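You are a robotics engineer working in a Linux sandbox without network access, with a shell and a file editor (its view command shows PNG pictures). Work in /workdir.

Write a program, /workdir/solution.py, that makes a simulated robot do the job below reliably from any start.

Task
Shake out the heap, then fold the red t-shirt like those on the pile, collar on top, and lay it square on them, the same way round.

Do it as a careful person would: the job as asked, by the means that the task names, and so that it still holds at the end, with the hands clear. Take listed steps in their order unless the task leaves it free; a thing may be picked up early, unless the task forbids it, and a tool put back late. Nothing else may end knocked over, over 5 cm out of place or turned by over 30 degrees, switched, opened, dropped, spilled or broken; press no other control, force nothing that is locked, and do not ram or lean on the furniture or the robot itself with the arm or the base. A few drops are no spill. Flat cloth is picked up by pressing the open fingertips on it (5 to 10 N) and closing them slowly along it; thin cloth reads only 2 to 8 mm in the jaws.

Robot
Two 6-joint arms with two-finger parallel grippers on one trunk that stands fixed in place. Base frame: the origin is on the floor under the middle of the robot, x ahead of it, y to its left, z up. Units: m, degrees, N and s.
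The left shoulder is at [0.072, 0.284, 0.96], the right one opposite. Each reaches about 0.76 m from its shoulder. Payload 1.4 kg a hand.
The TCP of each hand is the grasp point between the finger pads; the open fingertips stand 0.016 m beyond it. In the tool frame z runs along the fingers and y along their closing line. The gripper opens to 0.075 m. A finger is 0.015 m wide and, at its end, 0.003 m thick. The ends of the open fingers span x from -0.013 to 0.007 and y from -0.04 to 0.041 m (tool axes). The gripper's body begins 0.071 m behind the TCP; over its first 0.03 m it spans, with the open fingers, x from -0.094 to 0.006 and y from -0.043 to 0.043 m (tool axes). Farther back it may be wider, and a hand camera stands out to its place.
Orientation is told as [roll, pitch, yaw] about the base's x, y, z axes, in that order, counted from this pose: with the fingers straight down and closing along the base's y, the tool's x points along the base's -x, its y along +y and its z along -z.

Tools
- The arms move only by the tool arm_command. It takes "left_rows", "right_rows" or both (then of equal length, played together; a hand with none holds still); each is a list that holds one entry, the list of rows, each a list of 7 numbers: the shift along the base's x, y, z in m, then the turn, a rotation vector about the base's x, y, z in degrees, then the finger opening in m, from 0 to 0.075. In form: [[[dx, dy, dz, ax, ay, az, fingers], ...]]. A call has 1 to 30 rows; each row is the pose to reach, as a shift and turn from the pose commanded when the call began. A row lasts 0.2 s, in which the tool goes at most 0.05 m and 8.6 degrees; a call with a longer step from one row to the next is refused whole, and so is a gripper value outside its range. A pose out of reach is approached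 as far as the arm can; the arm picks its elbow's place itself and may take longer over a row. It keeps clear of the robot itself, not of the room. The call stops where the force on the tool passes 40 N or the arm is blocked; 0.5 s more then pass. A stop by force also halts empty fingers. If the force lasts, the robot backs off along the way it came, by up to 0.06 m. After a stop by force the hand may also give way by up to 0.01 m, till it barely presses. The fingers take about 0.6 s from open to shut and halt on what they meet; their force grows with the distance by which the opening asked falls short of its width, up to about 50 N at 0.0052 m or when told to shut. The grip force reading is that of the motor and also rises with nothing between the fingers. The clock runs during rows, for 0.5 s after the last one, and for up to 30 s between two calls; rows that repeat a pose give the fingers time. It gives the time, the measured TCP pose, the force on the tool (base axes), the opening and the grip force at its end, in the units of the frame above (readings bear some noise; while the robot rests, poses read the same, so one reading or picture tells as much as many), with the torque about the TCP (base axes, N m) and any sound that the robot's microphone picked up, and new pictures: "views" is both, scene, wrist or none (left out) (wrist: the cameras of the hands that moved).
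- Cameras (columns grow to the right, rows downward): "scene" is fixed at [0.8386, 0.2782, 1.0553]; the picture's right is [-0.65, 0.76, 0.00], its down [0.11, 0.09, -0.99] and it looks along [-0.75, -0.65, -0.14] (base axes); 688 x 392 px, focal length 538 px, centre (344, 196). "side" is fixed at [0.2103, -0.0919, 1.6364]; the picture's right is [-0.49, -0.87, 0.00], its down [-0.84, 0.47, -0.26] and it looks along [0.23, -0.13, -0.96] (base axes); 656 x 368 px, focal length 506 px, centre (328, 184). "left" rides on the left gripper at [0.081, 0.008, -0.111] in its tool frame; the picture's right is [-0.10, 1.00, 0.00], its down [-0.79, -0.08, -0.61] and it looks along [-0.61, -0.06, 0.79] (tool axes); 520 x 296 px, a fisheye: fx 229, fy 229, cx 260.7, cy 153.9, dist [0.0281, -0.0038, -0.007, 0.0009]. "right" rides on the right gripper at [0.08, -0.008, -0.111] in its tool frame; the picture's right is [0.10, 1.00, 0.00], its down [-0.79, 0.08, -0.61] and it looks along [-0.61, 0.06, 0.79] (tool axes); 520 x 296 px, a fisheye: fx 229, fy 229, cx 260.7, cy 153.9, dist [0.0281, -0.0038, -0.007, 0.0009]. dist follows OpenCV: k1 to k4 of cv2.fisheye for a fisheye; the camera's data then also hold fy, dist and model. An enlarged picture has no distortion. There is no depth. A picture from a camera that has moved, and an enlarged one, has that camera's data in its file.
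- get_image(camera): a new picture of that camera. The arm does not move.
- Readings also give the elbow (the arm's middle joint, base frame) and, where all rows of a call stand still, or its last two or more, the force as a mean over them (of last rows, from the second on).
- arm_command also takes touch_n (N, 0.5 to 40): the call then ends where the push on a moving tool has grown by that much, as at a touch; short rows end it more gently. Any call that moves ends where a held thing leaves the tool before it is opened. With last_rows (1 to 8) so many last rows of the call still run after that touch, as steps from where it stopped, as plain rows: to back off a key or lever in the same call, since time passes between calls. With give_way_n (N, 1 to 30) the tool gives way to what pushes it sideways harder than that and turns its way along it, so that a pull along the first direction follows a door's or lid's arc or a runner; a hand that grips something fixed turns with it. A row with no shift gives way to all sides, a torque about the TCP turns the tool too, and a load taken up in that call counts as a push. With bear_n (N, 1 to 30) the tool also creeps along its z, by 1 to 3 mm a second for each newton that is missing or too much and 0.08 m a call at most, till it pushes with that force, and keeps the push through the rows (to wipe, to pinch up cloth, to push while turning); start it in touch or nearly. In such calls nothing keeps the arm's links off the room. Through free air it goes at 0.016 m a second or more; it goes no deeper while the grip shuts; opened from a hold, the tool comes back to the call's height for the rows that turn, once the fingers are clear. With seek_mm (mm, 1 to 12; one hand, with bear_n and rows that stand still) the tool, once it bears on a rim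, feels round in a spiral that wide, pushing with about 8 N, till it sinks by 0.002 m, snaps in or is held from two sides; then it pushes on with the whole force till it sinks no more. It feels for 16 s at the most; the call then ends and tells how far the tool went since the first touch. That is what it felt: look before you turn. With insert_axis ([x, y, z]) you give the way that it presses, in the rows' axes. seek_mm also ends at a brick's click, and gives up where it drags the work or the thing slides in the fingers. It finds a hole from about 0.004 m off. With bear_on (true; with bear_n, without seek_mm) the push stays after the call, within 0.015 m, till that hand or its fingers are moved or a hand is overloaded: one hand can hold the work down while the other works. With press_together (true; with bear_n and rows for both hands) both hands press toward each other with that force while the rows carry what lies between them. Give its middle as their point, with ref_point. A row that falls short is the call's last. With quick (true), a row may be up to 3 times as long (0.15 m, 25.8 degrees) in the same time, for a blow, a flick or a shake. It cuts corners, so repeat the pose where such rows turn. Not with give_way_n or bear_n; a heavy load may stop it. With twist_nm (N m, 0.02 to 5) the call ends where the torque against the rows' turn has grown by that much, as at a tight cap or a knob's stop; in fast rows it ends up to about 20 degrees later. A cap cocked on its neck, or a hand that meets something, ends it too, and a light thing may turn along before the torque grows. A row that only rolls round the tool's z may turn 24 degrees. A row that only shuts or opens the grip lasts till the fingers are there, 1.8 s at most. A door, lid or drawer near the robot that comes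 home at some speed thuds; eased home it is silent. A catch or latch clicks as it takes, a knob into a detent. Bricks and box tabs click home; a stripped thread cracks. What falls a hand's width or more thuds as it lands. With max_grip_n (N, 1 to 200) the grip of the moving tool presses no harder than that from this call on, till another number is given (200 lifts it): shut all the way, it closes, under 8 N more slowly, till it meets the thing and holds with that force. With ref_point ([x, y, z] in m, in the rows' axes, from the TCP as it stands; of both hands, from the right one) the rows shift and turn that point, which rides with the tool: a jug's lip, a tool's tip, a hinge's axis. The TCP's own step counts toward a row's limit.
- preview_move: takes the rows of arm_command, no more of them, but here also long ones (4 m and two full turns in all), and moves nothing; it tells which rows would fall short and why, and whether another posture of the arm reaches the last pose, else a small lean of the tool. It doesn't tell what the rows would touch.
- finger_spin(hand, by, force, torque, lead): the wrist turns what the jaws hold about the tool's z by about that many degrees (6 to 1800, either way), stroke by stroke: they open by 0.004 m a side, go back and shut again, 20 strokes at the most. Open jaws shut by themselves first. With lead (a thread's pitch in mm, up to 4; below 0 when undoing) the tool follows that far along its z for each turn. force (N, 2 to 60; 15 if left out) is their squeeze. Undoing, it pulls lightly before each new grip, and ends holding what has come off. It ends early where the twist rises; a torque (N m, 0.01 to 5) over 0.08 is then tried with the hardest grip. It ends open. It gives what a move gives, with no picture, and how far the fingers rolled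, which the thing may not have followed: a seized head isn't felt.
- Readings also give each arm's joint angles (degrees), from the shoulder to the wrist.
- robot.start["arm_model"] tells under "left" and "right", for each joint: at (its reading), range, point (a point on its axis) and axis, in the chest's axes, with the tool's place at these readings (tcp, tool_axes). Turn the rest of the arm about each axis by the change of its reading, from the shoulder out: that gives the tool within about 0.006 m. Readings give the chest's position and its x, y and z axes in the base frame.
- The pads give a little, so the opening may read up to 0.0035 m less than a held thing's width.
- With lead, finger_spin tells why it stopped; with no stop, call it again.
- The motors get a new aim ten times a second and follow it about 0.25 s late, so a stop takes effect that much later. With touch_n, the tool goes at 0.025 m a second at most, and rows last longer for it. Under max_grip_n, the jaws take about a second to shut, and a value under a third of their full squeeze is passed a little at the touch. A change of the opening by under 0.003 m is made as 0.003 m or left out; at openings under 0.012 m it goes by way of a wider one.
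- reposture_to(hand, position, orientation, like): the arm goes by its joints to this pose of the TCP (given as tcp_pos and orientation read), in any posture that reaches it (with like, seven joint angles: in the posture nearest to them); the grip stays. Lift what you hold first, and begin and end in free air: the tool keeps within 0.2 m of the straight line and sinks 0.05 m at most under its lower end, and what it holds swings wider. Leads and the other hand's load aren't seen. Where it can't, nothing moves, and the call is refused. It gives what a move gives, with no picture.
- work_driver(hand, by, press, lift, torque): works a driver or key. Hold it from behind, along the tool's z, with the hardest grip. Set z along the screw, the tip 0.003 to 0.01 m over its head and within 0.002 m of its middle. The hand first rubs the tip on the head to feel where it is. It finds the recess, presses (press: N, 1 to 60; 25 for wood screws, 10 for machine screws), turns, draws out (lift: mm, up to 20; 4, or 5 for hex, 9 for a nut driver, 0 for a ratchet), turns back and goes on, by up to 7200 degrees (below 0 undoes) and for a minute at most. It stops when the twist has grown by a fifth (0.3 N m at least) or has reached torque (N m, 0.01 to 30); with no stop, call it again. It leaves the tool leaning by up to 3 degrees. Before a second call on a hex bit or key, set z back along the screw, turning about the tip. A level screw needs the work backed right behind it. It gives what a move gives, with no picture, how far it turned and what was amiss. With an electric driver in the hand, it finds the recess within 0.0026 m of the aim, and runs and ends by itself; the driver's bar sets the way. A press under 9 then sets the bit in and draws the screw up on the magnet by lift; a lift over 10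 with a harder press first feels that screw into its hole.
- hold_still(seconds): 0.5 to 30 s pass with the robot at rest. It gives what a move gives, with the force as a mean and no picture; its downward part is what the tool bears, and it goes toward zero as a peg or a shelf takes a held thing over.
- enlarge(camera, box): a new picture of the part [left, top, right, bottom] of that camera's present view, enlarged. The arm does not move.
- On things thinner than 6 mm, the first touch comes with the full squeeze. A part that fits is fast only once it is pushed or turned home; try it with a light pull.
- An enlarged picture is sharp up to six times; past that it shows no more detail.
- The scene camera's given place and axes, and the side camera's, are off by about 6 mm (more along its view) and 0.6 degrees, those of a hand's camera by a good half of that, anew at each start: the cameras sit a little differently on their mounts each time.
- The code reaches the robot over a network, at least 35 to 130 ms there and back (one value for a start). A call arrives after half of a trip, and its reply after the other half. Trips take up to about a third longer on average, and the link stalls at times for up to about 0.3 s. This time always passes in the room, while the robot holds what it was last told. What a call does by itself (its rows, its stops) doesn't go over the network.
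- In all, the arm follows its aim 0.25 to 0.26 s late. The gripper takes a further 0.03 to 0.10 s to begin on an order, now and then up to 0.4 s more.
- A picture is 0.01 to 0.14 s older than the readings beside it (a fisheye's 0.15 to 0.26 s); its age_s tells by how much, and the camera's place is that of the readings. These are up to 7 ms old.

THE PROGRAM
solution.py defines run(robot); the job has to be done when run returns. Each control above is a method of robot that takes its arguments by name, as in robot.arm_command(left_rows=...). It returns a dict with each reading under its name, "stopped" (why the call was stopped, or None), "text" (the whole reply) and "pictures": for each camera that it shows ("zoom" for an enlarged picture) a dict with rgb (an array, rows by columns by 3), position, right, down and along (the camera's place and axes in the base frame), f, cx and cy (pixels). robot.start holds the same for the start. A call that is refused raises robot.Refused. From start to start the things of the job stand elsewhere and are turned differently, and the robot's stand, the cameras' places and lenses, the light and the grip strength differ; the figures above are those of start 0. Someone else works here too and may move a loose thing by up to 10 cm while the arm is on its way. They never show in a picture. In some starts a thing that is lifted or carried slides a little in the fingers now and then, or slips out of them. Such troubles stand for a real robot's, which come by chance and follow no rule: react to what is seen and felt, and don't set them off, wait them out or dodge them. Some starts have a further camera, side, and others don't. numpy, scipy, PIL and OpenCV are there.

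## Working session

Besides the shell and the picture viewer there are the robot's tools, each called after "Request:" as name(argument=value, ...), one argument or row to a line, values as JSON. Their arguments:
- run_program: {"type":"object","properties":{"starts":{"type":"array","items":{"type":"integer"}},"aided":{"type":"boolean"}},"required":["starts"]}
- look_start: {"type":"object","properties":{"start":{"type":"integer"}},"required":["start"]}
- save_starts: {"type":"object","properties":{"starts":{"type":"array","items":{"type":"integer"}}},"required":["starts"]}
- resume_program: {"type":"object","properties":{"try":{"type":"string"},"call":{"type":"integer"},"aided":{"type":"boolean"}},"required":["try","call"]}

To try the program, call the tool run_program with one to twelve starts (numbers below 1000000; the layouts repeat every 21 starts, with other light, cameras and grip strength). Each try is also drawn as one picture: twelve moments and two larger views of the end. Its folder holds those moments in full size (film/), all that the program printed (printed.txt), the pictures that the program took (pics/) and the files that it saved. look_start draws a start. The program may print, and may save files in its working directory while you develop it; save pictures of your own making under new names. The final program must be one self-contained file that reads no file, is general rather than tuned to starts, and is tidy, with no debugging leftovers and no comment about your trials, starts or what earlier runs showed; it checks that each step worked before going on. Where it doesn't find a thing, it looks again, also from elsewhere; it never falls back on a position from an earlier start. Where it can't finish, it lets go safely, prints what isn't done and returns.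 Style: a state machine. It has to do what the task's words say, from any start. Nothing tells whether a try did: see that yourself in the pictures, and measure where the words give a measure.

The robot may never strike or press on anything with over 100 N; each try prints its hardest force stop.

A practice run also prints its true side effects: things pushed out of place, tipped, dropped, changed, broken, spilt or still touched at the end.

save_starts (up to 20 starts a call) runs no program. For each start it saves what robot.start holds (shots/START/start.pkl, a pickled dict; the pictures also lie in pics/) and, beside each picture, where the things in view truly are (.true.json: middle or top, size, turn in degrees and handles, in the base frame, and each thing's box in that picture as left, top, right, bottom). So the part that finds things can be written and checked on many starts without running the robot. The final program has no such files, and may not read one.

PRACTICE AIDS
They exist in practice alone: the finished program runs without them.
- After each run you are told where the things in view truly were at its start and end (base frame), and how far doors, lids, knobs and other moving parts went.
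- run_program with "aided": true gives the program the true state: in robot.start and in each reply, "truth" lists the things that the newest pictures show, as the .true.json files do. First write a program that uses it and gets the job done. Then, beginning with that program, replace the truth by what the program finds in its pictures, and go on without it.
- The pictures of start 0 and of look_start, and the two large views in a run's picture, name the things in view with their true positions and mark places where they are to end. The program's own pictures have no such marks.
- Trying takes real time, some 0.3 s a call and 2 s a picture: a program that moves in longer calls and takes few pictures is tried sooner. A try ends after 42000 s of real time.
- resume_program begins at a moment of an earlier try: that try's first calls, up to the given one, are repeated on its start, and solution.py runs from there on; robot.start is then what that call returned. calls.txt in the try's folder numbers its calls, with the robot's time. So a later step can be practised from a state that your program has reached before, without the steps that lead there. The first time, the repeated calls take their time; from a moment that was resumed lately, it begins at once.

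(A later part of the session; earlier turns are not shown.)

```bash
cd /workdir; cat src/p8_job.py
```

```text
# ----------------------------------------------------------------- the job

MIDDLE, RIGHT, FAR_RIGHT = np.array([(0.48, 0.), (0.5, -0.33), (0.52, -0.72)])
WORK_AREA = Box(0.55, 0., 0, [0.35, 0.24])
CLEAR_NECKLINE, FAINT_NECKLINE = 6.8, 4.
LEAST_HEM_LIKENESS = 0.6
MOST_VISITS = {'inspect_shirt': 24, 'fold_in_half': 12, 'fetch_pile': 12, 'return_pile': 14}
LAST_RESTART, LAST_SHAKE = 520, 800  # s on the robot's clock


class Job:
    """A state machine: each state looks, checks what was done before, takes one step and returns the next state."""

    def __init__(self, robot):
        self.eyes = Eyes(robot)
        self.arms = Arms(robot, self.eyes.joint_errors)
        self.visits, self.troubles = Counter(), 0
        self.tray = self.tray_home = self.pile = self.pile_home = self.under_stack = None
        self.shirt_at, self.shirt, self.parcel = RIGHT, None, None
        self.laid, self.hem_shakes, self.sleeve_shakes, self.turns, self.tucks = None, 0, 0, 0, 0
        self.pile_away, self.stacked, self.given_up = False, False, False
        self.not_done = []

    def run(self):
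        state = self.find_table
        while state:
            self.visits[state.__name__] += 1
            if self.visits[state.__name__] > MOST_VISITS.get(state.__name__, 6):
                state = self.give_up(state)
                continue
            try:
                state, self.troubles = state(), 0
            except Trouble as trouble:
                print(f'{state.__name__}: {trouble}')
                self.troubles += 1
                self.free_hands()
        print('Not done: ' + '; '.join(self.not_done) if self.not_done else 'The shirt lies folded on the pile.')

    def give_up(self, state):
        """Note what is left undone and go on to what can still be put back."""
        if state == self.finish:
            return None
        if state == self.return_tray:
            self.not_done.append('the tray is not back in its place')
            return self.finish
        if state == self.return_pile:
            self.not_done.append('the pile is not back in its place')
        else:
            self.not_done.append(f'the shirt is not folded on the pile ({state.__name__} failed)')
        self.given_up = True
        if self.pile_away and state != self.return_pile:
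            return self.return_pile
        return self.return_tray if self.tray_home else self.finish

    def free_hands(self):
        """Put down whatever the hands still hold, and raise them."""
        arms = self.arms
        for _ in range(3):
            try:
                path = arms.path()
                carrying = [h for h in HANDS if arms.holds(h) and arms.aim[h][0][2] > TABLE_Z + 0.2]
                if len(carrying) == 1:
                    idle = other(carrying[0])
                    path.fingers(0.04, [idle]).to({idle: ASIDE[idle]}, by_joints=True)
                for x, z, lean in ((0.55, 1.15, 75), (0.56, 0.9, 45), (self.hem_x + 0.1, 0.78, 10)) if carrying else ():
                    y, half_span = 0.05 * self.pile_away, 0.125 * (len(carrying) - 1)
                    path.to({h: leaning(h, [x, y + SIDE[h] * half_span, z], 0, lean) for h in carrying})
                low = [h for h in HANDS if path.at[h][0][2] < TABLE_Z + 0.2]
                draw_back(let_go(path), low).by(0.04 * UP, low).run(max_grip_n=200)
                return arms.get_in_step()
            except Trouble as trouble:
                print(f'freeing the hands: {trouble}')

    # ---- looking

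    @property
    def hem_x(self):
        """How far from the robot to lay the hem."""
        return np.clip(self.eyes.corner[0] + 0.015, 0.295, 0.39)

    def look(self, point):
        goals = {'right': viewpoint(point)}
        if np.linalg.norm(self.arms.aim['left'][0] - ASIDE['left'][0]) > 0.05:
            goals['left'] = ASIDE['left']
        path = self.arms.path(*goals).to(goals, by_joints=True, opening=0.).wait(2)
        return self.eyes.survey(path.run(views='wrist'), 'right')

    def find(self, name, finder, point):
        """Look for a thing where it should be, then all along the table; returns it and the view."""
        for place in (point, point + [0, 0.12], point - [0, 0.12], MIDDLE, RIGHT, FAR_RIGHT):
            view = self.look(place)
            thing = finder(self.eyes, view)
            if thing:
                return thing, view
        raise Trouble(f'the {name} is not to be seen')

    def find_shirt(self):
        cloth = self.find('shirt', find_cloth, self.shirt_at)[0]
        if cloth.top.in_sight(cloth.outline).mean() < 0.95 and np.linalg.norm(cloth.middle - self.shirt_at) > 0.04:
            cloth = self.find('shirt', find_cloth, cloth.middle)[0]
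        self.shirt_at = cloth.middle
        return cloth

    # ---- making room

    def find_table(self):
        arms, eyes = self.arms, self.eyes
        if not eyes.calibrate(arms.reply):
            swing = 12 * self.visits['find_table']
            goals = {'left': forward('left', [swing - 30, 2, 44, 81, 60, 112]), 'right': viewpoint(MIDDLE - [0, swing / 500])}
            if not eyes.calibrate(arms.path().to(goals, by_joints=True, opening=0.).wait(2).run(views='wrist')):
                raise Trouble("the table's corner is not to be seen")
        near, left = eyes.corner
        goals = {'left': leaning('left', [near + 0.07, left - 0.08, 0.83], 0, -16), 'right': viewpoint(MIDDLE)}
        eyes.calibrate(arms.path().to(goals, by_joints=True, opening=0.).wait(2).run(views='wrist'))
        return self.park_tray

    def park_tray(self):
        """Slide the tray out of the only place that both hands reach."""
        self.tray = self.find('tray', find_tray, self.tray.origin if self.tray else MIDDLE)[0].lengthwise(45)
        if WORK_AREA.gap(self.tray.place, self.tray.half) > 0:
            return self.inspect_shirt
        self.tray_home = self.tray_home or self.tray
        self.tray = slide_tray(self.arms, self.tray, Frame(min(self.eyes.corner[0] + 0.54, 0.79), -0.39, 0))
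        return self.park_tray

    # ---- spreading the shirt out

    def inspect_shirt(self):
        """Judge how the shirt lies, and take the step that brings it nearer to lying flat on its face.

        Hanging by its hem lets the shoulders fall out, and hanging by its sleeves lets the hem fall out.
        """
        cloth = self.find_shirt()
        corners, likeness = cloth.hem()
        if likeness > LEAST_HEM_LIKENESS and self.laid in ('away', 'upright'):
            left, right = corners
            self.shirt, half = cloth.body(Frame(*(left + right) / 2, heading(left - right) - 90), HALF_WIDTH)
            length, aside = self.shirt.local(cloth.neck(self.shirt).origin)
            wide = half > HALF_WIDTH - 0.009 and not any(cloth.flaw_of_side(self.shirt, side) for side in (1, -1))
            straight = length > LENGTH - 0.04 and abs(aside) < 0.03 and abs(self.shirt.angle) < 9 and abs(self.shirt.origin[1]) < 0.04
            if wide and straight and self.shirt.origin[0] > self.hem_x + 0.05:
                return self.draw_nearer(cloth, corners)
            if wide and straight and self.face_up(cloth):
                return self.turn_over(cloth)
            if self.hem_shakes < 1 + wide and not (wide and straight and length > LENGTH - 0.023):
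                return self.shake_by_hem(cloth, corners)
            sleeves = min(cloth.extent(self.shirt, side, ARMPIT - 0.03, LENGTH) for side in (1, -1))
            if wide and straight and (sleeves > HALF_WIDTH + 0.018 or self.sleeve_shakes >= 2):
                return self.fold_left
        if self.arms.reply['t'] > LAST_SHAKE:
            return self.give_up(self.inspect_shirt)
        if self.laid and self.sleeve_shakes < 4:
            askew = self.laid == 'askew' or self.laid == 'away' and likeness < LEAST_HEM_LIKENESS
            self.sleeve_shakes += 1
            return self.shake_by_ends(cloth, cloth.sleeve_tips_askew(self.sleeve_shakes - 1) if askew else cloth.sleeve_tips())
        self.sleeve_shakes = 0
        return self.shake_by_ends(cloth)

    def face_up(self, cloth):
        """Whether the front of the collar shows; with each turn of the shirt it has to show more clearly."""
        return neckline(self.eyes, cloth.view, cloth.neck(self.shirt), CLOTH_Z)[0] > CLEAR_NECKLINE + 0.7 * min(self.turns, 3)

    def grips(self, cloth, tips, inset, yaws, free):
        """Poses just inside these tips, the farther in the more often it has gone wrong, and clear of the trunk."""
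        def pose(hand, tip, yaw):
            x, y = tip + (inset + 0.005 * min(self.troubles, 4)) * cloth.inward(tip)
            x = max(x, self.eyes.corner[0] + 0.012, BASE[hand][0] + 0.275 * abs(y - BASE[hand][1]))
            return fingertips_at(hand, (x, y, PINCH_Z), yaw, free)

        return {h: pose(h, tip, yaw) for h, tip, yaw in zip(HANDS, tips, yaws)}

    def take(self, cloth, poses, opening):
        path = self.arms.path().fingers(opening)
        path.to({h: (p + [0, SIDE[h] * 0.04, 0.12], R) for h, (p, R) in poses.items()}, by_joints=True)
        pinch(path, cloth, poses, opening, lift=0.03)
        self.shirt_at, self.laid = MIDDLE, None
        return Spread(self.arms)

    def take_hem(self, cloth, corners):
        return self.take(cloth, self.grips(cloth, corners, 0.014, (0, 0), 25), 0.04)

    def shake_by_ends(self, cloth, *wished):
        """Take the shirt by the wished pair of tips, or else by tips that lie far apart, and shake it out."""
        inset, opening = (0.014, 0.035) if self.laid else (0.008, 0.03)
        pairs = cloth.far_ends()
        for tips in (*wished, *pairs[:max(3, len(pairs) // 10)]):
            try:
                poses = self.grips(cloth, tips, inset, [heading(tip - BASE[h][:2]) for h, tip in zip(HANDS, tips)], 30)
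            except Trouble:
                continue
            if min(arms_gap(poses), arms_gap(raised(poses, 0.05))) < self.arms.least_gap:
                continue
            held = self.take(cloth, poses, opening)
            held.lift()
            held.stretch(0.28)
            held.shake()
            held.stretch(0.28)
            held.lay_away(self.hem_x)
            self.hem_shakes, self.laid = 0, 'askew' if held.half_span > 0.255 else 'away'
            return self.inspect_shirt
        return self.move_to_middle(cloth)

    def move_to_middle(self, cloth, lifted=False):
        """With one hand, lay the shirt where both reach it; from the pile it is lifted clear first."""
        hand = 'left' if self.shirt_at[1] > 0 else 'right'
        tip = cloth.tip(heading(np.array([self.hem_x, 0]) - self.shirt_at))
        point = tip + (0.033 if lifted else 0.012) * cloth.inward(tip)
        point = at_height(point, PINCH_Z + PILE_HEIGHT * (lifted and outside(self.pile.corners(), point[None])[0] < 0.01))
        path = self.arms.path().to({other(hand): ASIDE[other(hand)]}, by_joints=True)
        pinch(path, cloth, {hand: fingertips_at(hand, point, heading(point - BASE[hand]), 60)}, lift=0.03)
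        goal = np.array([self.hem_x + 0.12, -SIDE[hand] * (0.12 if lifted else 0.06)])
        for place in (self.shirt_at, goal) if lifted else ():
            path.to({hand: leaning(hand, at_height(place, 1.2), heading(place - BASE[hand][:2]), 45)})
        path.to({hand: leaning(hand, at_height(goal, 0.83 if lifted else 0.79), SIDE[hand] * -40)}, step=0.035)
        draw_back(let_go(path, [hand]), [hand]).run()
        self.shirt_at, self.laid = MIDDLE, None
        return self.inspect_shirt

    def shake_by_hem(self, cloth, corners):
        held = self.take_hem(cloth, corners)
        self.hem_shakes += 1
        held.lift()
        held.stretch(HALF_WIDTH - 0.01)
        if self.hem_shakes > 1:
            held.shake()
        held.fling(self.hem_x)
        self.laid = 'upright'
        return self.inspect_shirt

    def draw_nearer(self, cloth, corners):
        self.take_hem(cloth, corners).draw_to(self.hem_x)
        self.laid = 'upright'
        return self.inspect_shirt

    def turn_over(self, cloth):
        Side(self.arms, cloth, self.shirt, 'left').turn_over(self.hem_x)
        self.laid, self.hem_shakes, self.sleeve_shakes, self.turns = 'turned', 0, 0, self.turns + 1
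        return self.inspect_shirt

    # ---- folding

    def start_over(self, flaw, laid=None):
        print(f'starting over: {flaw}')
        self.laid, self.hem_shakes, self.tucks, self.stacked = laid, 0, 0, False
        return self.return_pile if self.pile_away else self.inspect_shirt

    def fold_left(self):
        return self.fold('left', self.fold_right)

    def fold_right(self):
        return self.fold('right', self.fold_in_half)

    def fold(self, hand, then):
        cloth, side = self.find_shirt(), SIDE[hand]
        shirt = self.shirt = cloth.follow(self.shirt, side)
        flaw = cloth.flaw_of_side(shirt, side)
        if flaw:
            return self.start_over(flaw, 'upright')
        Side(self.arms, cloth, shirt, hand).fold()
        return then

    def fold_in_half(self):
        cloth = self.find_shirt()
        strip = cloth.headed_for_neck(Frame(*cloth.body(self.shirt, FOLD_LINE)[0].origin, self.shirt.angle))
        for hand in HANDS:
            bulge = cloth.bulge(strip, SIDE[hand])
            if bulge is not None and self.tucks < 3:
                self.tucks += 1
                tuck_in(self.arms, cloth, strip, hand, bulge)
                return self.fold_in_half
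        flaw = cloth.flaw_of_fold(strip, 1) or cloth.flaw_of_fold(strip, -1)
        if flaw:
            return self.start_over(flaw, 'upright')
        fold_hem_to_collar(self.arms, cloth, strip, self.eyes.corner[0])
        self.shirt_at = np.array([0.55, strip.origin[1]])
        return self.turn_round

    def find_parcel(self, angle, z=TABLE_Z):
        """The folded shirt, headed for its collar, which lies roughly this way (None if it has come undone), and its cloth."""
        cloth = Cloth(self.eyes, self.find_shirt().view, z + 0.7 * SHIRT_HEIGHT)
        parcel = find_parcel(cloth.top)
        parcel = parcel and parcel.turned_to(angle)
        folded = parcel and (abs(2 * parcel.half - PARCEL_SIZE) < 0.04).all()
        return parcel if folded else None, cloth

    def turn_round(self):
        """Turn the folded shirt so that, flipped onto the pile, it has its collar where the pile's are."""
        parcel, cloth = self.find_parcel(0)
        if not parcel:
            return self.start_over('the folded shirt is not square')
        swing_round(self.arms, cloth, parcel, max(0.275, self.eyes.corner[0] - 0.03))
        self.shirt_at = MIDDLE
        return self.check_turn

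    def check_turn(self):
        self.parcel = self.find_parcel(180)[0]
        if not self.parcel or abs(wrap(self.parcel.angle - 180)) > 25:
            return self.start_over('the folded shirt did not turn as a whole')
        return self.fetch_pile

    # ---- stacking

    def slide_pile(self, goal, tolerance, holds_for, move, obstacles):
        """Slide the pile one arc further; returns False once it is at the goal, or can't come nearer."""
        plan = plan_slide(self.pile, goal, np.array(tolerance), holds_for, [box for box in obstacles if box], self.eyes.corner[0])
        if plan:
            self.pile_away = True
            move(self.arms, plan[0], self.pile.place, plan[1])
            self.pile = Box(*plan[1], self.pile.half)
        return bool(plan)

    def fetch_pile(self):
        pile, view = self.find('pile', find_pile, self.pile.origin if self.pile else FAR_RIGHT)
        if not self.pile_away:
            pile = pile.lengthwise(0)
            ends = [neckline(self.eyes, view, pile.moved([sign * pile.half[0], 0], 90 - 90 * sign), PILE_TOP)[0] for sign in (1, -1)]
            self.pile = self.pile_home = pile.turned_to(pile.angle + (180 if ends[1] > max(2 * ends[0], CLEAR_NECKLINE + 1) else 0))
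        self.pile = Box(*pile.lengthwise(self.pile.angle).place, self.pile_home.half)
        beside = self.parcel.corners()[:, 1].min() - self.pile.half[1] - 0.04
        goal = np.array([max(0.415, self.eyes.corner[0] + 0.075), min(beside, -0.215), 0])
        if self.slide_pile(goal, (0.025, 0.02, 8), tow_holds, tow, [self.tray, self.parcel]):
            return self.fetch_pile
        if np.linalg.norm(self.pile.origin - goal[:2]) > 0.06:
            raise Trouble('the pile cannot be brought within reach of both hands')
        return self.stack

    def stack(self):
        parcel, cloth = self.find_parcel(self.parcel.angle)
        if not parcel:
            return self.start_over('the folded shirt has come undone')
        lay_on_pile(self.arms, cloth, parcel, self.pile, checked=self.troubles < 2)
        self.shirt_at = self.pile.origin
        return self.check_stack

    def check_stack(self):
        parcel, cloth = self.find_parcel(self.pile.angle, PILE_TOP)
        clearness, aside = neckline(self.eyes, cloth.view, self.pile.moved([self.pile.half[0] + 0.005, 0]), cloth.top.z, 0.06)
        square = parcel and abs(self.pile.local(parcel.corners()) - self.pile.local(self.pile.corners())).max() < 0.035
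        whole = square and cloth.depth(parcel.corners()[[0, 3]]).min() > -0.02
        if not whole or clearness < FAINT_NECKLINE or abs(aside) > 0.033:
            if self.arms.reply['t'] < LAST_RESTART:
                return self.take_off
            self.not_done.append('the shirt is not folded neatly with its collar in the middle')
        stack = find_stack(self.eyes, cloth.view)
        self.stacked, self.under_stack = True, self.pile.seen_from(stack.turned_to(self.pile.angle) if stack else self.pile)
        return self.return_pile

    def take_off(self):
        """Take a badly laid shirt off the pile again."""
        cloth = self.find_shirt()
        if outside(self.pile.corners(), cloth.outline).min() > 0.01 and outside(self.pile.corners(), cloth.middle[None]) > 0:
            return self.start_over('the shirt did not lie square on the pile')
        self.move_to_middle(Cloth(self.eyes, cloth.view, PILE_TOP), lifted=True)
        return self.take_off

    # ---- tidying up

    def return_pile(self):
        pile = self.find('pile', find_stack if self.stacked else find_pile, self.pile.origin)[0].turned_to(self.pile.angle)
        self.pile = Box(*(pile.moved(*self.under_stack) if self.stacked else pile).place, self.pile_home.half)
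        if self.slide_pile(self.pile_home.place, (0.014, 0.014, 7), push_holds, push, [self.tray]):
            return self.return_pile
        if np.linalg.norm(self.pile.origin - self.pile_home.origin) > 0.05:
            self.not_done.append('the pile cannot be pushed back to its place')
        self.pile_away = False
        return self.return_tray if self.stacked or self.given_up else self.inspect_shirt

    def return_tray(self):
        """Slide the tray back; where it has stayed a little short, aim that much beyond its place."""
        home = self.tray_home
        if not home:
            return self.finish
        self.tray = self.find('tray', find_tray, self.tray.origin)[0].lengthwise(45)
        short = home.origin - self.tray.origin
        if np.linalg.norm(short) < 0.024 + 0.003 * self.visits['return_tray'] and abs(self.tray.angle - home.angle) < 14:
            return self.finish
        beyond = Frame(*home.origin + 0.7 * short, home.angle)
        nearly_home = np.linalg.norm(short) < 0.06 and tray_grip(self.tray, beyond)
        self.tray = slide_tray(self.arms, self.tray, beyond if nearly_home else home)
        return self.return_tray

    def finish(self):
        """With both hands well clear, see that the shirt has stayed on the pile."""
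        if not self.stacked:
            self.arms.path().to(ASIDE, by_joints=True, opening=0.04).run()
            return None
        stack = self.find('pile', find_stack, self.pile.origin)[0].turned_to(self.pile.angle)
        if (stack.half - self.pile.half).max() > 0.022:
            self.not_done.append('the shirt does not lie square on the pile')
        return None


def run(robot):
    Job(robot).run()
```

```bash
cd /workdir; cat src/p6_moves.py
```

```text
# ---------------------------------------------------------- handling cloth

ASIDE = {h: forward(h, [-10, 0, 55, 82, 90, 0]) for h in HANDS}
PINCH_Z = TABLE_Z + 0.002


def other(hand):
    return HANDS[1 - HANDS.index(hand)]


def viewpoint(point):
    """The right hand's pose for looking down on this point, past the fingers."""
    outward = np.asarray(point) - BASE['right'][:2]
    past = np.interp(np.linalg.norm(outward), [0.235, 0.32, 0.55], [0, 20, 20])
    return forward('right', [min(heading(outward) + past, 62), 7, 37, 75, 105, -108])


def fingertips_at(hand, point, yaw=0., free=20., lean=0., room=4.):
    """A pose with the fingertips at the point, closing across `yaw` give or take `free`, and fairly upright."""
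    options = [(abs(t - lean) + 30 * (d / max(free, 1)) ** 2, yaw + d, t)
               for d in np.arange(-free, free + 1, 5.) for t in range(-30, 47, 2)]
    for _, y, t in sorted(options):
        R = tool(y, t)
        p = np.asarray(point, float) - FINGERTIP * R[:, 2]
        if trunk_gap(p, R) > 0 and slack(hand, p, R) > room and slack(hand, p + 0.05 * UP, R) > 1:
            return p, R
    raise Trouble(f'the {hand} hand cannot reach {np.round(point, 2)}')


def nearest_to(hand, point, yaw, free, lean=0.):
    """The same, but a point that is too far away is drawn in towards the shoulder."""
    inward = unit(at_height(BASE[hand] - point, 0))
    for distance in np.arange(0.004, 0.15, 0.008):
        try:
            fingertips_at(hand, point + (distance - 0.008) * inward, yaw, free, lean, room=2)
            return fingertips_at(hand, point + max(distance - 0.004, 0) * inward, yaw, free, lean, room=5)
        except Trouble:
            continue
    raise Trouble(f'the {hand} hand cannot reach {np.round(point, 2)}')


def crosswise(hand, point, axis, tilt, inward):
    """A pose with the fingertips at the point that closes along `axis`.

    The fingers point forward by about `tilt` and, to keep the wrists apart, towards the other hand by about `inward`.
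    """
    options = [(abs(t - tilt) + 0.7 * abs(lean - inward), t, lean) for t in range(-30, 91, 3) for lean in range(0, 61, 5)]
    for _, t, lean in sorted(options):
        R = rz(axis) @ ry(-t) @ tool(-90 * SIDE[hand], lean)
        p = np.asarray(point, float) - FINGERTIP * R[:, 2]
        if slack(hand, p, R) > 4:
            return p, R
    raise Trouble(f'the {hand} hand cannot reach {np.round(point, 2)}')


def raised(poses, height):
    return {h: (p + height * UP, R) for h, (p, R) in poses.items()}


def shifted(poses, offsets):
    return {h: (p + at_height(offsets[h], 0), R) for h, (p, R) in poses.items()}


def press_and_close(path, poses, opening, lift):
    """Press the open fingertips on the cloth, close them along it and raise it a little.

    The arm is soft, the more so the farther it reaches: how far it stays above its command tells how hard it presses.
    """
    arms, hands = path.arms, list(poses)

    def by_reach(hand, values):
        return np.interp(np.linalg.norm((poses[hand][0] - BASE[hand])[:2]), [0.3, 0.5, 0.62], values)

    path.fingers(opening, hands).to(raised(poses, 0.05), by_joints=True).to(raised(poses, 0.012), step=0.02)
    path.to({h: (p - by_reach(h, [0.006, 0.011, 0.016]) * UP, R) for h, (p, R) in poses.items()}, rows=3).by(-0.0005 * UP, hands)
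    try:
        path.run()
        missing = {h: by_reach(h, [0.008, 0.017, 0.026]) + arms.deeper[h] - arms.lag(h)[2] for h in hands}
        path.each_by({h: -np.clip(missing[h], -0.006, 0.014) * UP for h in hands})
        path.by(0.002 * UP, hands, opening=0.014, rows=3).by(0.001 * UP, hands, opening=0.).by(0.003 * UP, hands, rows=3)
        path.to(raised(poses, lift), step=0.02).run()
    except Trouble as trouble:
        for h in hands:
            arms.deeper[h] -= 0.003 * (h in str(trouble) and 'force' in str(trouble))
        raise


def pinch(path, cloth, poses, opening=0.035, lift=0.015, thickness=0., side_by_side=False):
    """Hover, look and pinch; a hand that catches too little tries again wider and, if it caught nothing, farther in.

    Returns how far off its pose each hand saw the cloth; hands that are side by side share what they saw.
    """
    arms, tips = path.arms, {h: p + FINGERTIP * R[:, 2] for h, (p, R) in poses.items()}
    reply = path.fingers(opening, list(poses)).to(raised(poses, 0.05), by_joints=True).wait(2).run(views='wrist')
    offsets = {h: np.maximum(cloth.offset(reply, h, tips[h]), [-trunk_gap(*poses[h]), -np.inf]) for h in poses}
    if side_by_side:
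        offsets = dict.fromkeys(poses, np.mean(list(offsets.values()), 0))
    shifts = dict(offsets)
    for wider, least in ((0., thickness), (0.01, thickness), (0.02, 0.)):
        press_and_close(path, shifted(poses, shifts), min(opening + wider, 0.075), lift)
        poses = {h: pose for h, pose in poses.items() if not arms.holds(h, least)}
        if not poses:
            return offsets
        for h in poses:
            shifts[h] = shifts[h] + 0.006 * (not arms.holds(h)) * cloth.inward(tips[h])
            arms.deeper[h] = min(arms.deeper[h] + 0.0015, 0.004)
        let_go(path, list(poses), opening)
    raise Trouble(f"the {' and the '.join(poses)} hand caught no cloth")


def let_go(path, hands=HANDS, opening=0.03):
    return path.by(0.001 * UP, hands, opening=opening).by(0.002 * UP, hands, rows=2)


def draw_back(path, hands=HANDS):
    return path.each_by({h: 0.02 * UP - 0.05 * path.at[h][1][:, 2] for h in hands}, step=0.03)


class Spread:
    """The shirt, held by two pinches. Each hand keeps its turn against the line between them, so that nothing twists."""

    def __init__(self, arms):
        left, right = (arms.aim[h][0] for h in HANDS)
        self.arms, self.half_span, self.taken_at = arms, max(np.linalg.norm(left - right) / 2, 0.125), (left + right) / 2
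        self.rolls = {h: wrap(heading(arms.aim[h][1][:, 1]) - heading(left - right)) for h in HANDS}

    def at(self, x, z, lean, y=0.):
        return {h: leaning(h, [x, y + SIDE[h] * self.half_span, z], 0, lean, np.clip(self.rolls[h], -100, 100)) for h in HANDS}

    def lift(self):
        self.arms.path().to(self.at(0.43, 1.04, 45, self.taken_at[1] / 2)).to(self.at(0.45, 1.27, 75)).run()

    def stretch(self, most):
        """Part the hands until the cloth holds them back."""
        while self.half_span < most:
            self.half_span = min(self.half_span + 0.02, most)
            self.arms.path().to(self.at(0.45, 1.27, 75)).run()
            held_back = (self.arms.lag('right') - self.arms.lag('left'))[1] / 2
            if held_back > 0.009:
                self.half_span -= held_back
                break

    def shake(self):
        path = self.arms.path()
        for x, z in 3 * [(0.53, 1.21), (0.42, 1.3)]:
            path.to(self.at(x, z, 75), step=0.1495, turn=25).wait(1)
        path.to(self.at(0.45, 1.27, 75)).run(quick=True)

    def put_down(self, path):
        draw_back(let_go(path)).run()

    def lay_away(self, hem_x):
        """Let the lower edge down on the table and lay the rest out beyond it."""
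        y, far_x = max(self.half_span - 0.235, 0), max(hem_x + 0.3, 0.66)
        near_x = max(far_x - 0.39, 0.3)
        path = self.arms.path().to(self.at(near_x, 1.17, 60, y)).wait(2).to(self.at(near_x, 1.09, 50, y))
        self.put_down(path.to(self.at(far_x, TABLE_Z + 0.04, 40, y), step=0.04))

    def fling(self, hem_x):
        """Swing the hanging shirt out over the table, draw it down flat towards the robot and let go."""
        path = self.arms.path()
        path.to(self.at(0.33, 1.22, 70)).run()
        for x, z, lean in ((0.42, 1.22, 70), (0.55, 1.21, 78), (0.66, 1.17, 82), (0.67, 1.15, 82), (0.67, 1.04, 74),
                           (0.63, 0.91, 54), (0.57, 0.83, 36)):
            path.to(self.at(x, z, lean), step=0.149, turn=25)
        path.run(quick=True)
        self.draw_to(hem_x)

    def draw_to(self, hem_x):
        self.put_down(self.arms.path().to(self.at(hem_x + 0.015, TABLE_Z + 0.028, 4), step=0.035))


class Side:
    """A side of the spread shirt: the hand next to it takes the sleeve, and the other hand helps at the corner of the hem."""

    def __init__(self, arms, cloth, shirt, hand):
        helper, sign = other(hand), SIDE[hand]
        self.path, self.cloth, self.shirt, self.hand, self.helper, self.sign = arms.path(), cloth, shirt, hand, helper, sign
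        self.holds = {hand: cloth.sleeve_hold(shirt, sign), helper: cloth.hem_corner(shirt, sign) + [0.022, -0.012]}
        excess = cloth.extent(shirt, -sign, ARMPIT, LENGTH) - FOLD_LINE - 0.002
        evening_out = np.clip(excess, -0.01, 0.01) if excess < 0.04 else 0.
        taken_up = np.interp(self.holds[hand][1], [0.175, 0.195], [0.037, 0.031])
        self.pivots = {hand: FOLD_LINE - evening_out + taken_up / 2, helper: FOLD_LINE + 0.013}
        self.offsets = {h: np.zeros(2) for h in HANDS}
        corner = at_height(shirt.world(self.holds[helper] * [1, sign]), PINCH_Z)
        self.upright = fingertips_at(helper, corner, shirt.angle, 20, room=8)[1]
        self.waiting = {hand: leaning(hand, [0.5, sign * 0.36, 0.92], 0, 15)}

    def pose(self, hand, point, angle):
        """The fingertips at the point, once the side has turned by this angle; the helper leans over with the cloth."""
        if hand == self.hand:
            return nearest_to(hand, point, self.shirt.angle - self.sign * min(angle / 6, 15), 15)
        axis = self.sign * at_height(towards(self.shirt.angle), 0)
        R = from_rotvec(np.interp(angle, [0, 60, 180], [0, 42, 50]) * axis) @ self.upright
        return point - FINGERTIP * R[:, 2], R

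    def at(self, hands, angle, above=0., beyond=0.):
        """Poses on the arc over the fold line."""
        def pose(hand):
            (u, v), c, s = self.holds[hand], np.cos(np.radians(angle)), np.sin(np.radians(angle))
            radius = max(v - self.pivots[hand], (v - 0.05) / 2)
            point = self.shirt.world([u, self.sign * (v - radius * (1 - c) - beyond)]) + self.offsets[hand]
            return self.pose(hand, at_height(point, PINCH_Z + above + 0.7 * radius * s), angle)

        return {h: pose(h) for h in hands}

    def take(self):
        """The helper goes first: leaning over, it makes room for the other hand."""
        self.path.fingers(0.035).to({**self.waiting, **self.at([self.helper], 0, 0.12)}, by_joints=True)
        self.offsets.update(pinch(self.path, self.cloth, self.at([self.helper], 0), lift=0.012))
        self.path.to(self.at([self.helper], 60, 0.01))
        self.offsets.update(pinch(self.path, self.cloth, self.at([self.hand], 0), lift=0.012))
        return self.path.to(self.at(HANDS, 55, 0.01), step=0.035).to(self.at(HANDS, 90, 0.01), step=0.035)

    def fold(self):
        path = self.take().to(self.at(HANDS, 130, 0.01), step=0.035).to(self.at(HANDS, 165, 0.01), step=0.035)
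        let_go(path.to(self.at(HANDS, 180, 0.014, -0.003)), opening=0.025).to(self.at(HANDS, 180, 0.024, 0.013))
        path.to({**self.at([self.hand], 180, 0.084, 0.013), **self.at([self.helper], 180, 0.06, 0.08)}, step=0.03)
        path.to({**self.waiting, **self.at([self.helper], 180, 0.12, 0.15)}, by_joints=True).run()

    def turn_over(self, hem_x):
        """Lift the shirt by this side, carry it outward and lay it down on its other face, like a page."""
        def at(corner, sleeve):
            corner = np.array([hem_x + 0.03, self.sign * corner[0], TABLE_Z + corner[1]])
            sleeve = np.array([min(0.595, corner[0] + apart - 0.04), self.sign * sleeve[0], TABLE_Z + sleeve[1]])
            return {self.helper: self.pose(self.helper, corner, 180), self.hand: leaning(self.hand, sleeve, self.sign * -15, 20)}

        apart = self.holds[self.hand][0] - self.holds[self.helper][0]
        path = self.take().to(at((0.11, 0.2), (0.17, 0.27))).to(at((0.19, 0.33), (0.29, 0.42))).wait(2)
        for corner, sleeve in (((0.12, 0.3), (0.23, 0.36)), ((0., 0.19), (0.1, 0.22)), ((-0.14, 0.025), (-0.04, 0.043))):
            path.to(at(corner, sleeve), step=0.04)
        draw_back(let_go(path)).to(at((-0.22, 0.14), (0.1, 0.2))).run()


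def tuck_in(arms, cloth, strip, hand, bulge):
    """Lay what still sticks out beside a folded side inward."""
    def at(v, above=0.):
        return {hand: nearest_to(hand, at_height(strip.world([bulge[0], SIDE[hand] * v]), PINCH_Z + above), strip.angle, 15)}

    path = arms.path(hand)
    offsets = pinch(path, cloth, at(bulge[1] - 0.014), lift=0.012)
    path.to(shifted(at(FOLD_LINE - 0.005, 0.035), offsets)).to(shifted(at(0.058, 0.025), offsets))
    draw_back(let_go(path, [hand]), [hand]).run()


def across(frame, u, z, half, tilt=0., inward=(35, 35)):
    """Poses for both hands on the two sides of a strip, closing along it."""
    return {h: crosswise(h, at_height(frame.world([u, SIDE[h] * half]), z), frame.angle, tilt, lean) for h, lean in zip(HANDS, inward)}


def fold_hem_to_collar(arms, cloth, strip, table_edge):
    """Draw the strip nearer by its hem, then turn the hem over to just below the collar."""
    start = max(0.013, table_edge + 0.025 - strip.origin[0])
    end, (middle, half) = 0.375 - start, cloth.span(strip, start - 0.005, start + 0.03)
    strip = strip.moved([0, middle], heading(np.array([LENGTH, -middle])))
    path = arms.path().fingers(0.045).to(across(strip, start, PINCH_Z + 0.08, half + 0.04), by_joints=True)
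    offsets = pinch(path, cloth, across(strip, start, PINCH_Z, half), 0.045, thickness=0.0015, side_by_side=True)
    strip = strip.moved([min(0.225 - strip.origin[0], 0), 0])

    def at(share, z, tilt=0., beyond=0., wider=0.005):
        """The side that was folded last lies on top and reaches farther, so its hand stops shorter."""
        poses = across(strip, start + share * (end - start) + beyond, z, half + wider, tilt)
        return shifted(poses, {h: offsets[h] + 0.005 * share * np.array([SIDE[h], 1]) for h in HANDS})

    path.to(at(0, 0.765, wider=0.), step=0.03)
    for share, z, tilt in ((0.08, 0.83, 0), (0.25, 0.89, -10), (0.5, 0.915, -20), (0.78, 0.87, -30), (0.93, 0.81, -30), (1, 0.772, -30)):
        path.to(at(share, z, tilt), step=0.04)
    let_go(path).run()
    path.to(at(1, 0.77, -30, beyond=0.055), step=0.02).run()
    path.by(0.07 * UP).each_by({h: np.array([-0.09, SIDE[h] * 0.08, 0.04]) for h in HANDS}).run()


def swing_round(arms, cloth, parcel, near_x):
    """Pinch the right end of the fold and lead it round, so that the folded shirt trails half round with its fold taut."""
    def at(point, turn, z):
        azimuth = heading(point - BASE['right'][:2])
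        for lean in range(0, 50, 2):
            R = tool(azimuth, lean, parcel.angle - 60 + turn - azimuth)
            p = at_height(point, z) - FINGERTIP * R[:, 2]
            if slack('right', p, R) > 4:
                break
        return {'right': (p, R)}

    hold, radius = parcel.world([0.017, 0.02] - parcel.half), 0.17
    path = arms.path('right')
    pinch(path, cloth, at(hold, 0, PINCH_Z + 0.006), opening=0.05, lift=0.012)
    pivot = np.array([near_x, -0.13]) - radius * towards(220)
    for turn in np.linspace(0, 177, 13):
        path.to(at(pivot + radius * towards(220 + turn), 0.96 * turn - parcel.angle, TABLE_Z + 0.02), step=0.025)
    draw_back(let_go(path.wait(1), ['right']), ['right']).run()


class OpenEnd:
    """The folded shirt, to be taken by the end where its hem lies on its shoulders: hanging from there, it keeps shut."""

    OUTSIDE = 0.008
    INWARD = (40, 20)  # the right hand stands upright enough to clear the pile

    def __init__(self, arms, cloth, parcel):
        self.path, self.cloth, self.end = arms.path(), cloth, cloth.open_end(parcel)
        self.length, middle = 2 * parcel.half[0], self.end.local(parcel.origin)
        self.opening = np.interp(self.length, [0.212, 0.219], [0.06, 0.075])  # the longer it is, the farther back its hem ends
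        self.hanging, self.aside = middle[0] + self.length / 2 - self.opening + self.OUTSIDE, -middle[1]
        self.offsets = {h: np.zeros(2) for h in HANDS}

    def at(self, frame, u, z, tilt, wider=0.006):
        return shifted(across(frame, u, z, LEAST_HALF_SPAN + wider, tilt, self.INWARD), self.offsets)

    def take(self, checked):
        """The fingers close from just outside the shoulders to beyond the hem.

        The outer ones come down before the inner ones press the cloth flat, so that they take all layers.
        """
        path, end, u, tilt = self.path, self.end, self.opening / 2 - self.OUTSIDE, 0.53 / self.opening
        path.fingers(self.opening).to(self.at(end, u, PINCH_Z + 0.08, tilt, 0.03), by_joints=True)
        poses = self.at(end, u, PINCH_Z + 0.004, tilt, 0)
        self.offsets = pinch(path, self.cloth, poses, self.opening, lift=0.02, thickness=0.003, side_by_side=True)
        reply = path.to(self.at(end, u + 0.045, TABLE_Z + 0.08, 10, 0.003), step=0.03).wait(2).run(views='wrist')
        missed = [h for h in HANDS if self.cloth.shoulder_left_behind(reply, h, end)]
        if missed and checked:
            let_go(path.to(self.at(end, u, TABLE_Z + 0.025, 0), step=0.03)).to(self.at(end, u - 0.035, TABLE_Z + 0.02, 5), step=0.02)
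            path.by(0.08 * UP).run()
            raise Trouble(f"the {' and the '.join(missed)} hand missed the shoulder")

    def lay_on(self, pile):
        """Let the fold down just before the pile and draw the shirt over it, so that it lies taut with its collar up."""
        path, hanging, drawn = self.path, self.hanging, 0.02
        for u, height in ((0.11, 0.2), (0.1, 0.29)):
            path.to(self.at(self.end, u, TABLE_Z + height, 10), step=0.04)
        fold = pile.moved([-self.length / 2 - drawn - 0.003, self.aside + 0.002], -1.5)
        path.to(self.at(fold, 0, PILE_TOP + hanging + 0.065, 10), step=0.04).wait(1).run()
        path.to(self.at(fold, 0, PILE_TOP + hanging, 10), step=0.02).wait(2)
        for angle in (20, 40, 60, 78, 90):
            c, s = abs(np.cos(np.radians(angle))), np.sin(np.radians(angle))
            path.to(self.at(fold, (hanging + drawn) * s ** 1.35, PILE_TOP + 0.024 + (hanging - 0.024) * c ** 1.35, -5), step=0.03)
        path.wait(2).run()
        let_go(path, opening=0.03).to(self.at(fold, hanging + drawn + 0.045, PILE_TOP + 0.02, -5), step=0.015)
        path.to(self.at(fold, hanging + drawn + 0.055, PILE_TOP + 0.11, 0)).each_by({'left': np.array([0, 0.12, 0.04])}).run()


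def lay_on_pile(arms, cloth, parcel, pile, checked):
    held = OpenEnd(arms, cloth, parcel)
    held.take(checked)
    held.lay_on(pile)
```

```bash
cd /workdir; cat src/p2_arms.py src/p5_shirt.py
```

```text
def leaning(hand, p, yaw=0., lean=0., roll=0.):
    """The pose at p, within reach, whose lean and roll are nearest to the wished ones."""
    p = np.array(p, float)
    rolls = np.linspace(roll, 0, 1 + int(abs(roll) / 8))
    for _, t, r in sorted((abs(t - lean) + abs(r - roll) / 2, t, r) for t in range(-30, 111, 2) for r in rolls):
        R = tool(yaw, t, r)
        if slack(hand, p, R) > 4 and (p[2] > TRUNK_TOP or trunk_gap(p, R) > 0):
            return p, R
    raise Trouble(f'the {hand} hand cannot reach {np.round(p, 2)}')


# ------------------------------------------------------------------ motion

class Arms:
    """Keeps the commanded poses and sends rows to the robot."""

    def __init__(self, robot, joint_errors):
        self.robot, self.reply, self.joint_errors = robot, robot.start, joint_errors
        self.aim = {h: read_pose(self.reply, h) for h in HANDS}
        self.opening = {h: self.width(h) if self.width(h) > 0.015 else 0. for h in HANDS}
        self.in_step, self.deeper, self.least_gap = True, {h: 0. for h in HANDS}, -0.005

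    def width(self, hand):
        return min(self.reply[hand + '_gripper_width'], 0.075)

    def holds(self, hand, thickness=0.):
        return self.opening[hand] == 0 and self.width(hand) > max(thickness, 0.0008)

    def lag(self, hand):
        """How far the hand has stayed off its commanded place."""
        return read_pose(self.reply, hand)[0] - self.aim[hand][0]

    def command_for(self, hand, p, R):
        """The pose to command for the hand to come to this one in spite of its joints' errors."""
        p, R = within_reach(hand, np.array(p, float), R, 0.15)
        joints = inverse(hand, p, R)
        if joints is not None:
            error = misplacement(hand, joints, self.joint_errors[hand])[1] * [1, 1, 0.5]
            p = p - np.minimum(error, [max(trunk_gap(p, R), 0), np.inf, np.inf])
        return p, R

    def path(self, *hands):
        return Path(self, hands or HANDS)

    def play(self, rows, views=None, **options):
        count = len(next(iter(rows.values())))
        for first in range(0, count, 30):
            part = {h: r[first:first + 30] for h, r in rows.items()}
            arguments = {h + '_rows': [[[*map(float, p - self.aim[h][0]), *map(float, to_rotvec(R @ self.aim[h][1].T)),
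                                         float(opening)] for p, R, opening in r]] for h, r in part.items()}
            if views and first + 30 >= count:
                arguments['views'] = views
            try:
                self.reply = self.robot.arm_command(**arguments, **options)
            except self.robot.Refused as refusal:
                raise Trouble(f'a move was refused: {refusal}')
            short = next((line for line in self.reply['text'].splitlines() if 'out of reach' in line), None)
            cut = self.reply['stopped'] or short
            for h, r in part.items():
                self.aim[h] = read_pose(self.reply, h) if cut else r[-1][:2]
                self.opening[h] = r[-1][2] if not cut else self.width(h) if self.width(h) > 0.015 else 0.
            if cut:
                self.in_step &= not short
                self.least_gap += 0.025 * ('other arm' in cut)
                raise Trouble(cut)
        return self.reply

    def get_in_step(self):
        """After a move fell short, the commanded poses are known only roughly: set them anew."""
        if not self.in_step:
            for hand, (p, R) in self.aim.items():
                angles = Rotation.from_matrix(R @ DOWN).as_euler('xyz', degrees=True)
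                try:
                    self.reply = self.robot.reposture_to(hand=hand, position=p.tolist(), orientation=angles.tolist(),
                                                         like=self.reply[hand + '_joint angles'])
                except self.robot.Refused:
                    self.aim[hand] = read_pose(self.reply, hand)
            self.in_step = True


class Path:
    """Rows for one or both hands, put together stretch by stretch."""

    def __init__(self, arms, hands):
        self.arms, self.rows = arms, {h: [] for h in hands}
        self.at, self.opening = dict(arms.aim), dict(arms.opening)

    @staticmethod
    def _between(hand, start, goal, count, by_joints):
        """Poses along the straight line or, if so wished or that leaves the reach, along the joints' way."""
        steps = np.arange(1, count + 1) / count
        turn = to_rotvec(goal[1] @ start[1].T)
        line = [within_reach(hand, start[0] + (goal[0] - start[0]) * s, from_rotvec(turn * s) @ start[1]) for s in steps]
        a, b = inverse(hand, *start), inverse(hand, *goal)
        if a is None or b is None or not by_joints and all(slack(hand, *pose) > 0.4 for pose in line):
            return line
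        return [forward(hand, a + (b - a) * s) for s in steps]

    def _move(self, goals, step=0.047, turn=8.3, rows=1, by_joints=False, opening=None):
        """Move the given hands together, in as few rows as the step and turn per row allow."""
        goals = {h: within_reach(h, *goal, 0.15) for h, goal in goals.items()}
        while True:
            poses = {h: self._between(h, self.at[h], g, rows, by_joints) for h, g in goals.items()}
            need = max([max(np.linalg.norm(b[0] - a[0]) / step, np.linalg.norm(to_rotvec(b[1] @ a[1].T)) / turn)
                        for h in poses for a, b in zip([self.at[h]] + poses[h], poses[h])], default=0)
            if need <= 1 or rows > 90:
                break
            rows = max(rows + 1, int(rows * need))
        for h in self.rows:
            begin = self.opening[h]
            if h in goals:
                self.at[h] = goals[h]
                self.opening[h] = begin if opening is None else opening
            widths = np.linspace(begin, self.opening[h], rows + 1)[1:]
            self.rows[h] += [(*pose, w) for pose, w in zip(poses.get(h, [self.at[h]] * rows), widths)]
        return self

    def to(self, goals, **how):
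        return self._move({h: self.arms.command_for(h, *goal) for h, goal in goals.items()}, **how)

    def each_by(self, shifts, **how):
        return self._move({h: (self.at[h][0] + shift, self.at[h][1]) for h, shift in shifts.items()}, **how)

    def by(self, shift, hands=None, **how):
        return self.each_by({h: shift for h in hands or self.rows}, **how)

    def wait(self, rows=1):
        return self._move({}, rows=rows)

    def fingers(self, opening, hands=None):
        """Set the opening for the rows that follow."""
        self.opening.update({h: opening for h in hands or self.rows})
        return self

    def run(self, **options):
        rows, self.rows = self.rows, {h: [] for h in self.rows}
        reply = self.arms.play(rows, **options)
        self.at, self.opening = dict(self.arms.aim), dict(self.arms.opening)
        return reply


# ------------------------------------------------------ the shirt's shape
#
# The shirt's frame lies in the middle of its hem and heads for its collar.

HALF_WIDTH, LENGTH, ARMPIT, SLEEVE_SPAN = 0.16, 0.425, 0.26, 0.45
CLOTH_Z = TABLE_Z + 0.006
FOLD_LINE, PARCEL_SIZE = 0.085, (0.215, 0.18)
FARTHEST_HOLD, FARTHEST_PINCH = 0.71, 0.66
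LEAST_HALF_SPAN = 0.064  # of two hands side by side


class Cloth:
    """The outline of the red cloth, whose edges lie at height z."""

    def __init__(self, eyes, view, z=CLOTH_Z):
        self.eyes, self.view = eyes, view
        self.top = top = eyes.top(view, z)
        self.outline, self.area = top.outline(top.coloured(*RED))
        mask = np.zeros(top.clear.shape, np.uint8)
        if self.area:
            cv2.fillPoly(mask, [np.round((self.outline - top.origin) / top.cell)[:, ::-1].astype(np.int32)], 1)
        self.points = top.points[mask > 0]
        self.middle = self.points.mean(0) if self.area else None
        inner, outer = (cv2.distanceTransform(m, cv2.DIST_L2, 5) for m in (mask, 1 - mask))
        self._depth = (inner - outer) * top.cell

    def depth(self, points):
        """How far inside the outline the points lie; negative outside."""
        return self.top.value(self._depth + 1, points) - 1

    def offset(self, reply, hand, point):
        """How far the cloth round this point lies from where it was seen from afar.

        A camera that looks at it at a slant tells only how far it lies to the side.
        """
        (x, y), view = point[:2], self.eyes.view(reply, hand)
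        close = self.eyes.top(view, self.top.z, (x - 0.05, x + 0.05, y - 0.05, y + 0.05))
        red, distance = close.coloured(*RED) > 0, np.linalg.norm(close.points - (x, y), axis=-1)
        known = close.clear & (distance < 0.05) & (red | (close.rgb.max(2) > 0.35))
        if known.sum() < 300:
            return np.zeros(2)
        shifts = np.mgrid[-0.046:0.047:0.002, -0.046:0.047:0.002].reshape(2, -1).T
        depth = self.depth(close.points[known] - shifts[:, None])
        wrong = np.clip(np.where(red[known], -depth, depth) / 0.004 + 0.5, 0, 1)
        misfit = np.average(wrong, 1, np.exp(-(distance[known] / 0.04) ** 2))
        best = (misfit + 50 * (shifts ** 2).sum(1)).argmin()
        sight = unit(view.position - point)
        ahead, doubt = unit(sight[:2]), np.interp(sight[2], [0.65, 0.8], [1, 0.1])
        shift = shifts[best] - doubt * (shifts[best] @ ahead) * ahead
        if misfit[best] > 0.2 or np.linalg.norm(shift) > 0.04:
            raise Trouble('the shirt is not where it was seen')
        return np.clip(shift, -0.01, 0.01)

    def tip(self, direction, near=None, within=0.06):
        """The outline's outermost point in this direction, if so wished of those near a point."""
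        ahead = self.outline @ towards(direction)
        if near is not None:
            ahead = ahead - 2 * np.maximum(np.linalg.norm(self.outline - near, axis=1) - within, 0)
        return self.outline[ahead.argmax()]

    def inward(self, point):
        """The direction that leads into the cloth from a point near its edge."""
        distances = np.linalg.norm(self.points - point[:2], axis=1)
        return unit(self.points[distances < distances.min() + 0.035].mean(0) - point[:2])

    def tips(self):
        return np.unique([self.tip(direction) for direction in range(0, 360, 10)], axis=0)

    def far_ends(self):
        """Pairs of tips, each with the left one first; those that lie farthest apart come first."""
        tips = sorted(self.tips(), key=lambda tip: tip[1])
        return sorted(((a, b) for i, a in enumerate(tips) for b in tips[:i]), key=lambda ends: -np.linalg.norm(ends[0] - ends[1]))

    def hem(self):
        """The two tips most like the ends of a hem on the near side, and how like (0 to 1)."""
        best = None, 0.
        for a, b in self.far_ends():
            up = unit(turned(b - a, 90))
            if 1.45 * HALF_WIDTH < np.linalg.norm(b - a) < 2.15 * HALF_WIDTH and abs(heading(up)) < 30 and up @ (self.middle - a) > 0:
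                edges = np.vstack([np.linspace(a, b, 20), np.linspace(a, a + 0.12 * up, 10), np.linspace(b, b + 0.12 * up, 10)])
                likeness = np.exp(-(self.depth(edges) / 0.018) ** 2).mean()
                best = max(best, ((a, b), likeness), key=lambda pair: pair[1])
        return best

    def sleeve_tips(self):
        """The outermost points, left and right, of the far half, as far as the hands reach it."""
        def tip(hand):
            too_far = np.linalg.norm(self.outline - BASE[hand][:2], axis=1) - FARTHEST_PINCH
            too_near = min(self.middle[0], 0.6) - self.outline[:, 0]
            return self.outline[(self.outline @ towards(60 * SIDE[hand]) - 9 * np.maximum(too_far, too_near).clip(0)).argmax()]

        return [tip(hand) for hand in HANDS]

    def sleeve_tips_askew(self, guess):
        """After it hung by one sleeve only: the other sleeve, which lies nearest, and one of the ends it hung by, the likelier first."""
        nearest = self.tip(180)
        ends = sorted(self.sleeve_tips(), key=lambda end: abs(np.linalg.norm(end - nearest) - SLEEVE_SPAN))
        return sorted([nearest, ends[guess % 2]], key=lambda tip: -tip[1])

    def body(self, guess, half):
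        """The frame and half width that fit the hem and the sides below the sleeves."""
        points = self.outline[guess.local(self.outline)[:, 0] < ARMPIT - 0.04]
        if len(points) < 50:
            raise Trouble('the shirt is not where it was laid')

        def errors(x):
            u, v = Frame(*x[:3]).local(points).T
            return np.maximum(-u, abs(v) - x[3])

        x = least_squares(errors, [*guess.place, half], loss='cauchy', f_scale=0.004, x_scale=[1, 1, 300, 1]).x
        return Frame(*x[:3]), x[3]

    def follow(self, frame, side):
        """The shirt's frame again, by the hem, the collar and the side that is still spread out."""
        u, v = frame.local(self.outline).T
        hem, edge = (u < 0.03) & (abs(v) < 0.06), (u > 0.06) & (u < ARMPIT - 0.04) & (side * v > FOLD_LINE + 0.03)
        if min(hem.sum(), edge.sum()) >= 10:
            frame = frame.moved([np.median(u[hem]), np.polyfit(u[edge], v[edge], 1)[1] - side * HALF_WIDTH])
        return self.headed_for_neck(frame)

    def headed_for_neck(self, frame):
        return Frame(*frame.origin, heading(self.neck(frame).origin - frame.origin))

    def neck(self, frame):
        """The middle of the collar's edge, between its two tips, as a frame that heads like the shirt's."""
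        ends = [self.tip(frame.angle + 15 * s, frame.world([LENGTH + 0.01, 0.052 * s]), 0.03) for s in (1, -1)]
        return Frame(*np.mean(ends, 0), frame.angle).moved([-0.012, 0])

    def extent(self, frame, side, low, high):
        """How far the cloth reaches to this side (1 left, -1 right) between two levels above the hem."""
        u, v = frame.local(self.outline).T
        return np.max(side * v[(u > low) & (u < high)], initial=-1.)

    def sleeve_hold(self, frame, side):
        """Where to take a sleeve, in the shirt's frame and mirrored to its left."""
        u, v = frame.local(self.points).T
        sleeve = (u > ARMPIT - 0.04) & (u < max(FARTHEST_HOLD - frame.origin[0], ARMPIT + 0.03))
        outer = sleeve & (side * v > (side * v[sleeve]).max() - 0.03)
        return np.array([u[outer].mean(), side * v[outer].mean()])

    def hem_corner(self, frame, side):
        """Where the hem and a side meet, in the shirt's frame and mirrored to its left."""
        u, v = frame.local(self.outline).T
        v = side * v
        close = (u < 0.1) & (v > HALF_WIDTH - 0.06)
        if close.sum() < 20:
            raise Trouble('a corner of the hem is not to be seen')
        return np.array([np.percentile(u[close], 10), np.percentile(v[close & (u < u[close].min() + 0.05)], 85)])

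    def span(self, frame, low, high):
        """The middle of the cloth between two levels, and half the span to hold it by."""
        left, right = (self.extent(frame, side, low, high) for side in (1, -1))
        return (left - right) / 2, np.clip((left + right) / 2 - 0.02, LEAST_HALF_SPAN, 0.08)

    def open_end(self, parcel):
        """The middle between the folded shirt's shoulders, as a frame that heads for its fold."""
        frame = parcel.moved([parcel.half[0], 0], 180)
        middle = self.span(frame, 0.015, 0.05)[0]
        collar = frame.local(self.neck(parcel.moved([parcel.half[0] - LENGTH, 0])).origin)[1]
        middle += np.clip(collar - middle, -0.008, 0.008)
        u, v = frame.local(self.outline).T
        edges = [np.min(u[abs(v - middle - side * LEAST_HALF_SPAN) < 0.006], initial=0.02) for side in (1, -1)]
        return frame.moved([np.mean(edges), middle])

    def shoulder_left_behind(self, reply, hand, end):
        """Whether this hand's camera still sees cloth on the table where the shoulder on its side lay."""
        x, y = end.origin
        close = self.eyes.top(self.eyes.view(reply, hand), CLOTH_Z, (x - 0.1, x + 0.1, y - 0.1, y + 0.1))
        points = end.world(np.mgrid[-0.02:0.03:0.002, 0.01:0.08:0.002].reshape(2, -1).T * [1, SIDE[hand]])
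        return close.value(close.coloured(*RED), points, 0).mean() > 0.25

    def flaw_of_side(self, frame, side):
        """What keeps this side from lying spread out, or None."""
        if self.extent(frame, side, ARMPIT - 0.03, LENGTH) < HALF_WIDTH - 0.012:
            return 'a sleeve is turned in'
        if self.depth(frame.world([LENGTH - 0.05, side * 0.11])) < 0:
            return 'a shoulder is turned in'
        edge = frame.world([(u, side * HALF_WIDTH) for u in np.arange(0.04, 0.21, 0.02)])
        if self.depth(edge).min() < -0.02 or self.depth(frame.world([0, side * HALF_WIDTH])) < -0.035:
            return 'a side is turned in'

    def flaw_of_fold(self, frame, side):
        """What is wrong with this side, which has been turned over, or None."""
        widths = [self.extent(frame, side, u, u + 0.06) for u in np.arange(0.02, 0.36, 0.06)]
        if max(widths) > FOLD_LINE + 0.034 or min(widths) < FOLD_LINE - 0.03:
            return 'a side is not folded straight'

    def bulge(self, frame, side):
        """Where the upper half of a folded side sticks out, in the shirt's frame and mirrored to its left; None if it doesn't."""
        u, v = frame.local(self.outline).T
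        out = (u > LENGTH / 2) & (side * v > FOLD_LINE + 0.025)
        if out.sum() > 5:
            return np.array([u[out].mean(), np.percentile(side * v[out], 80)])


def find_cloth(eyes, view):
    cloth = Cloth(eyes, view)
    return cloth if cloth.area > 0.008 else None
```

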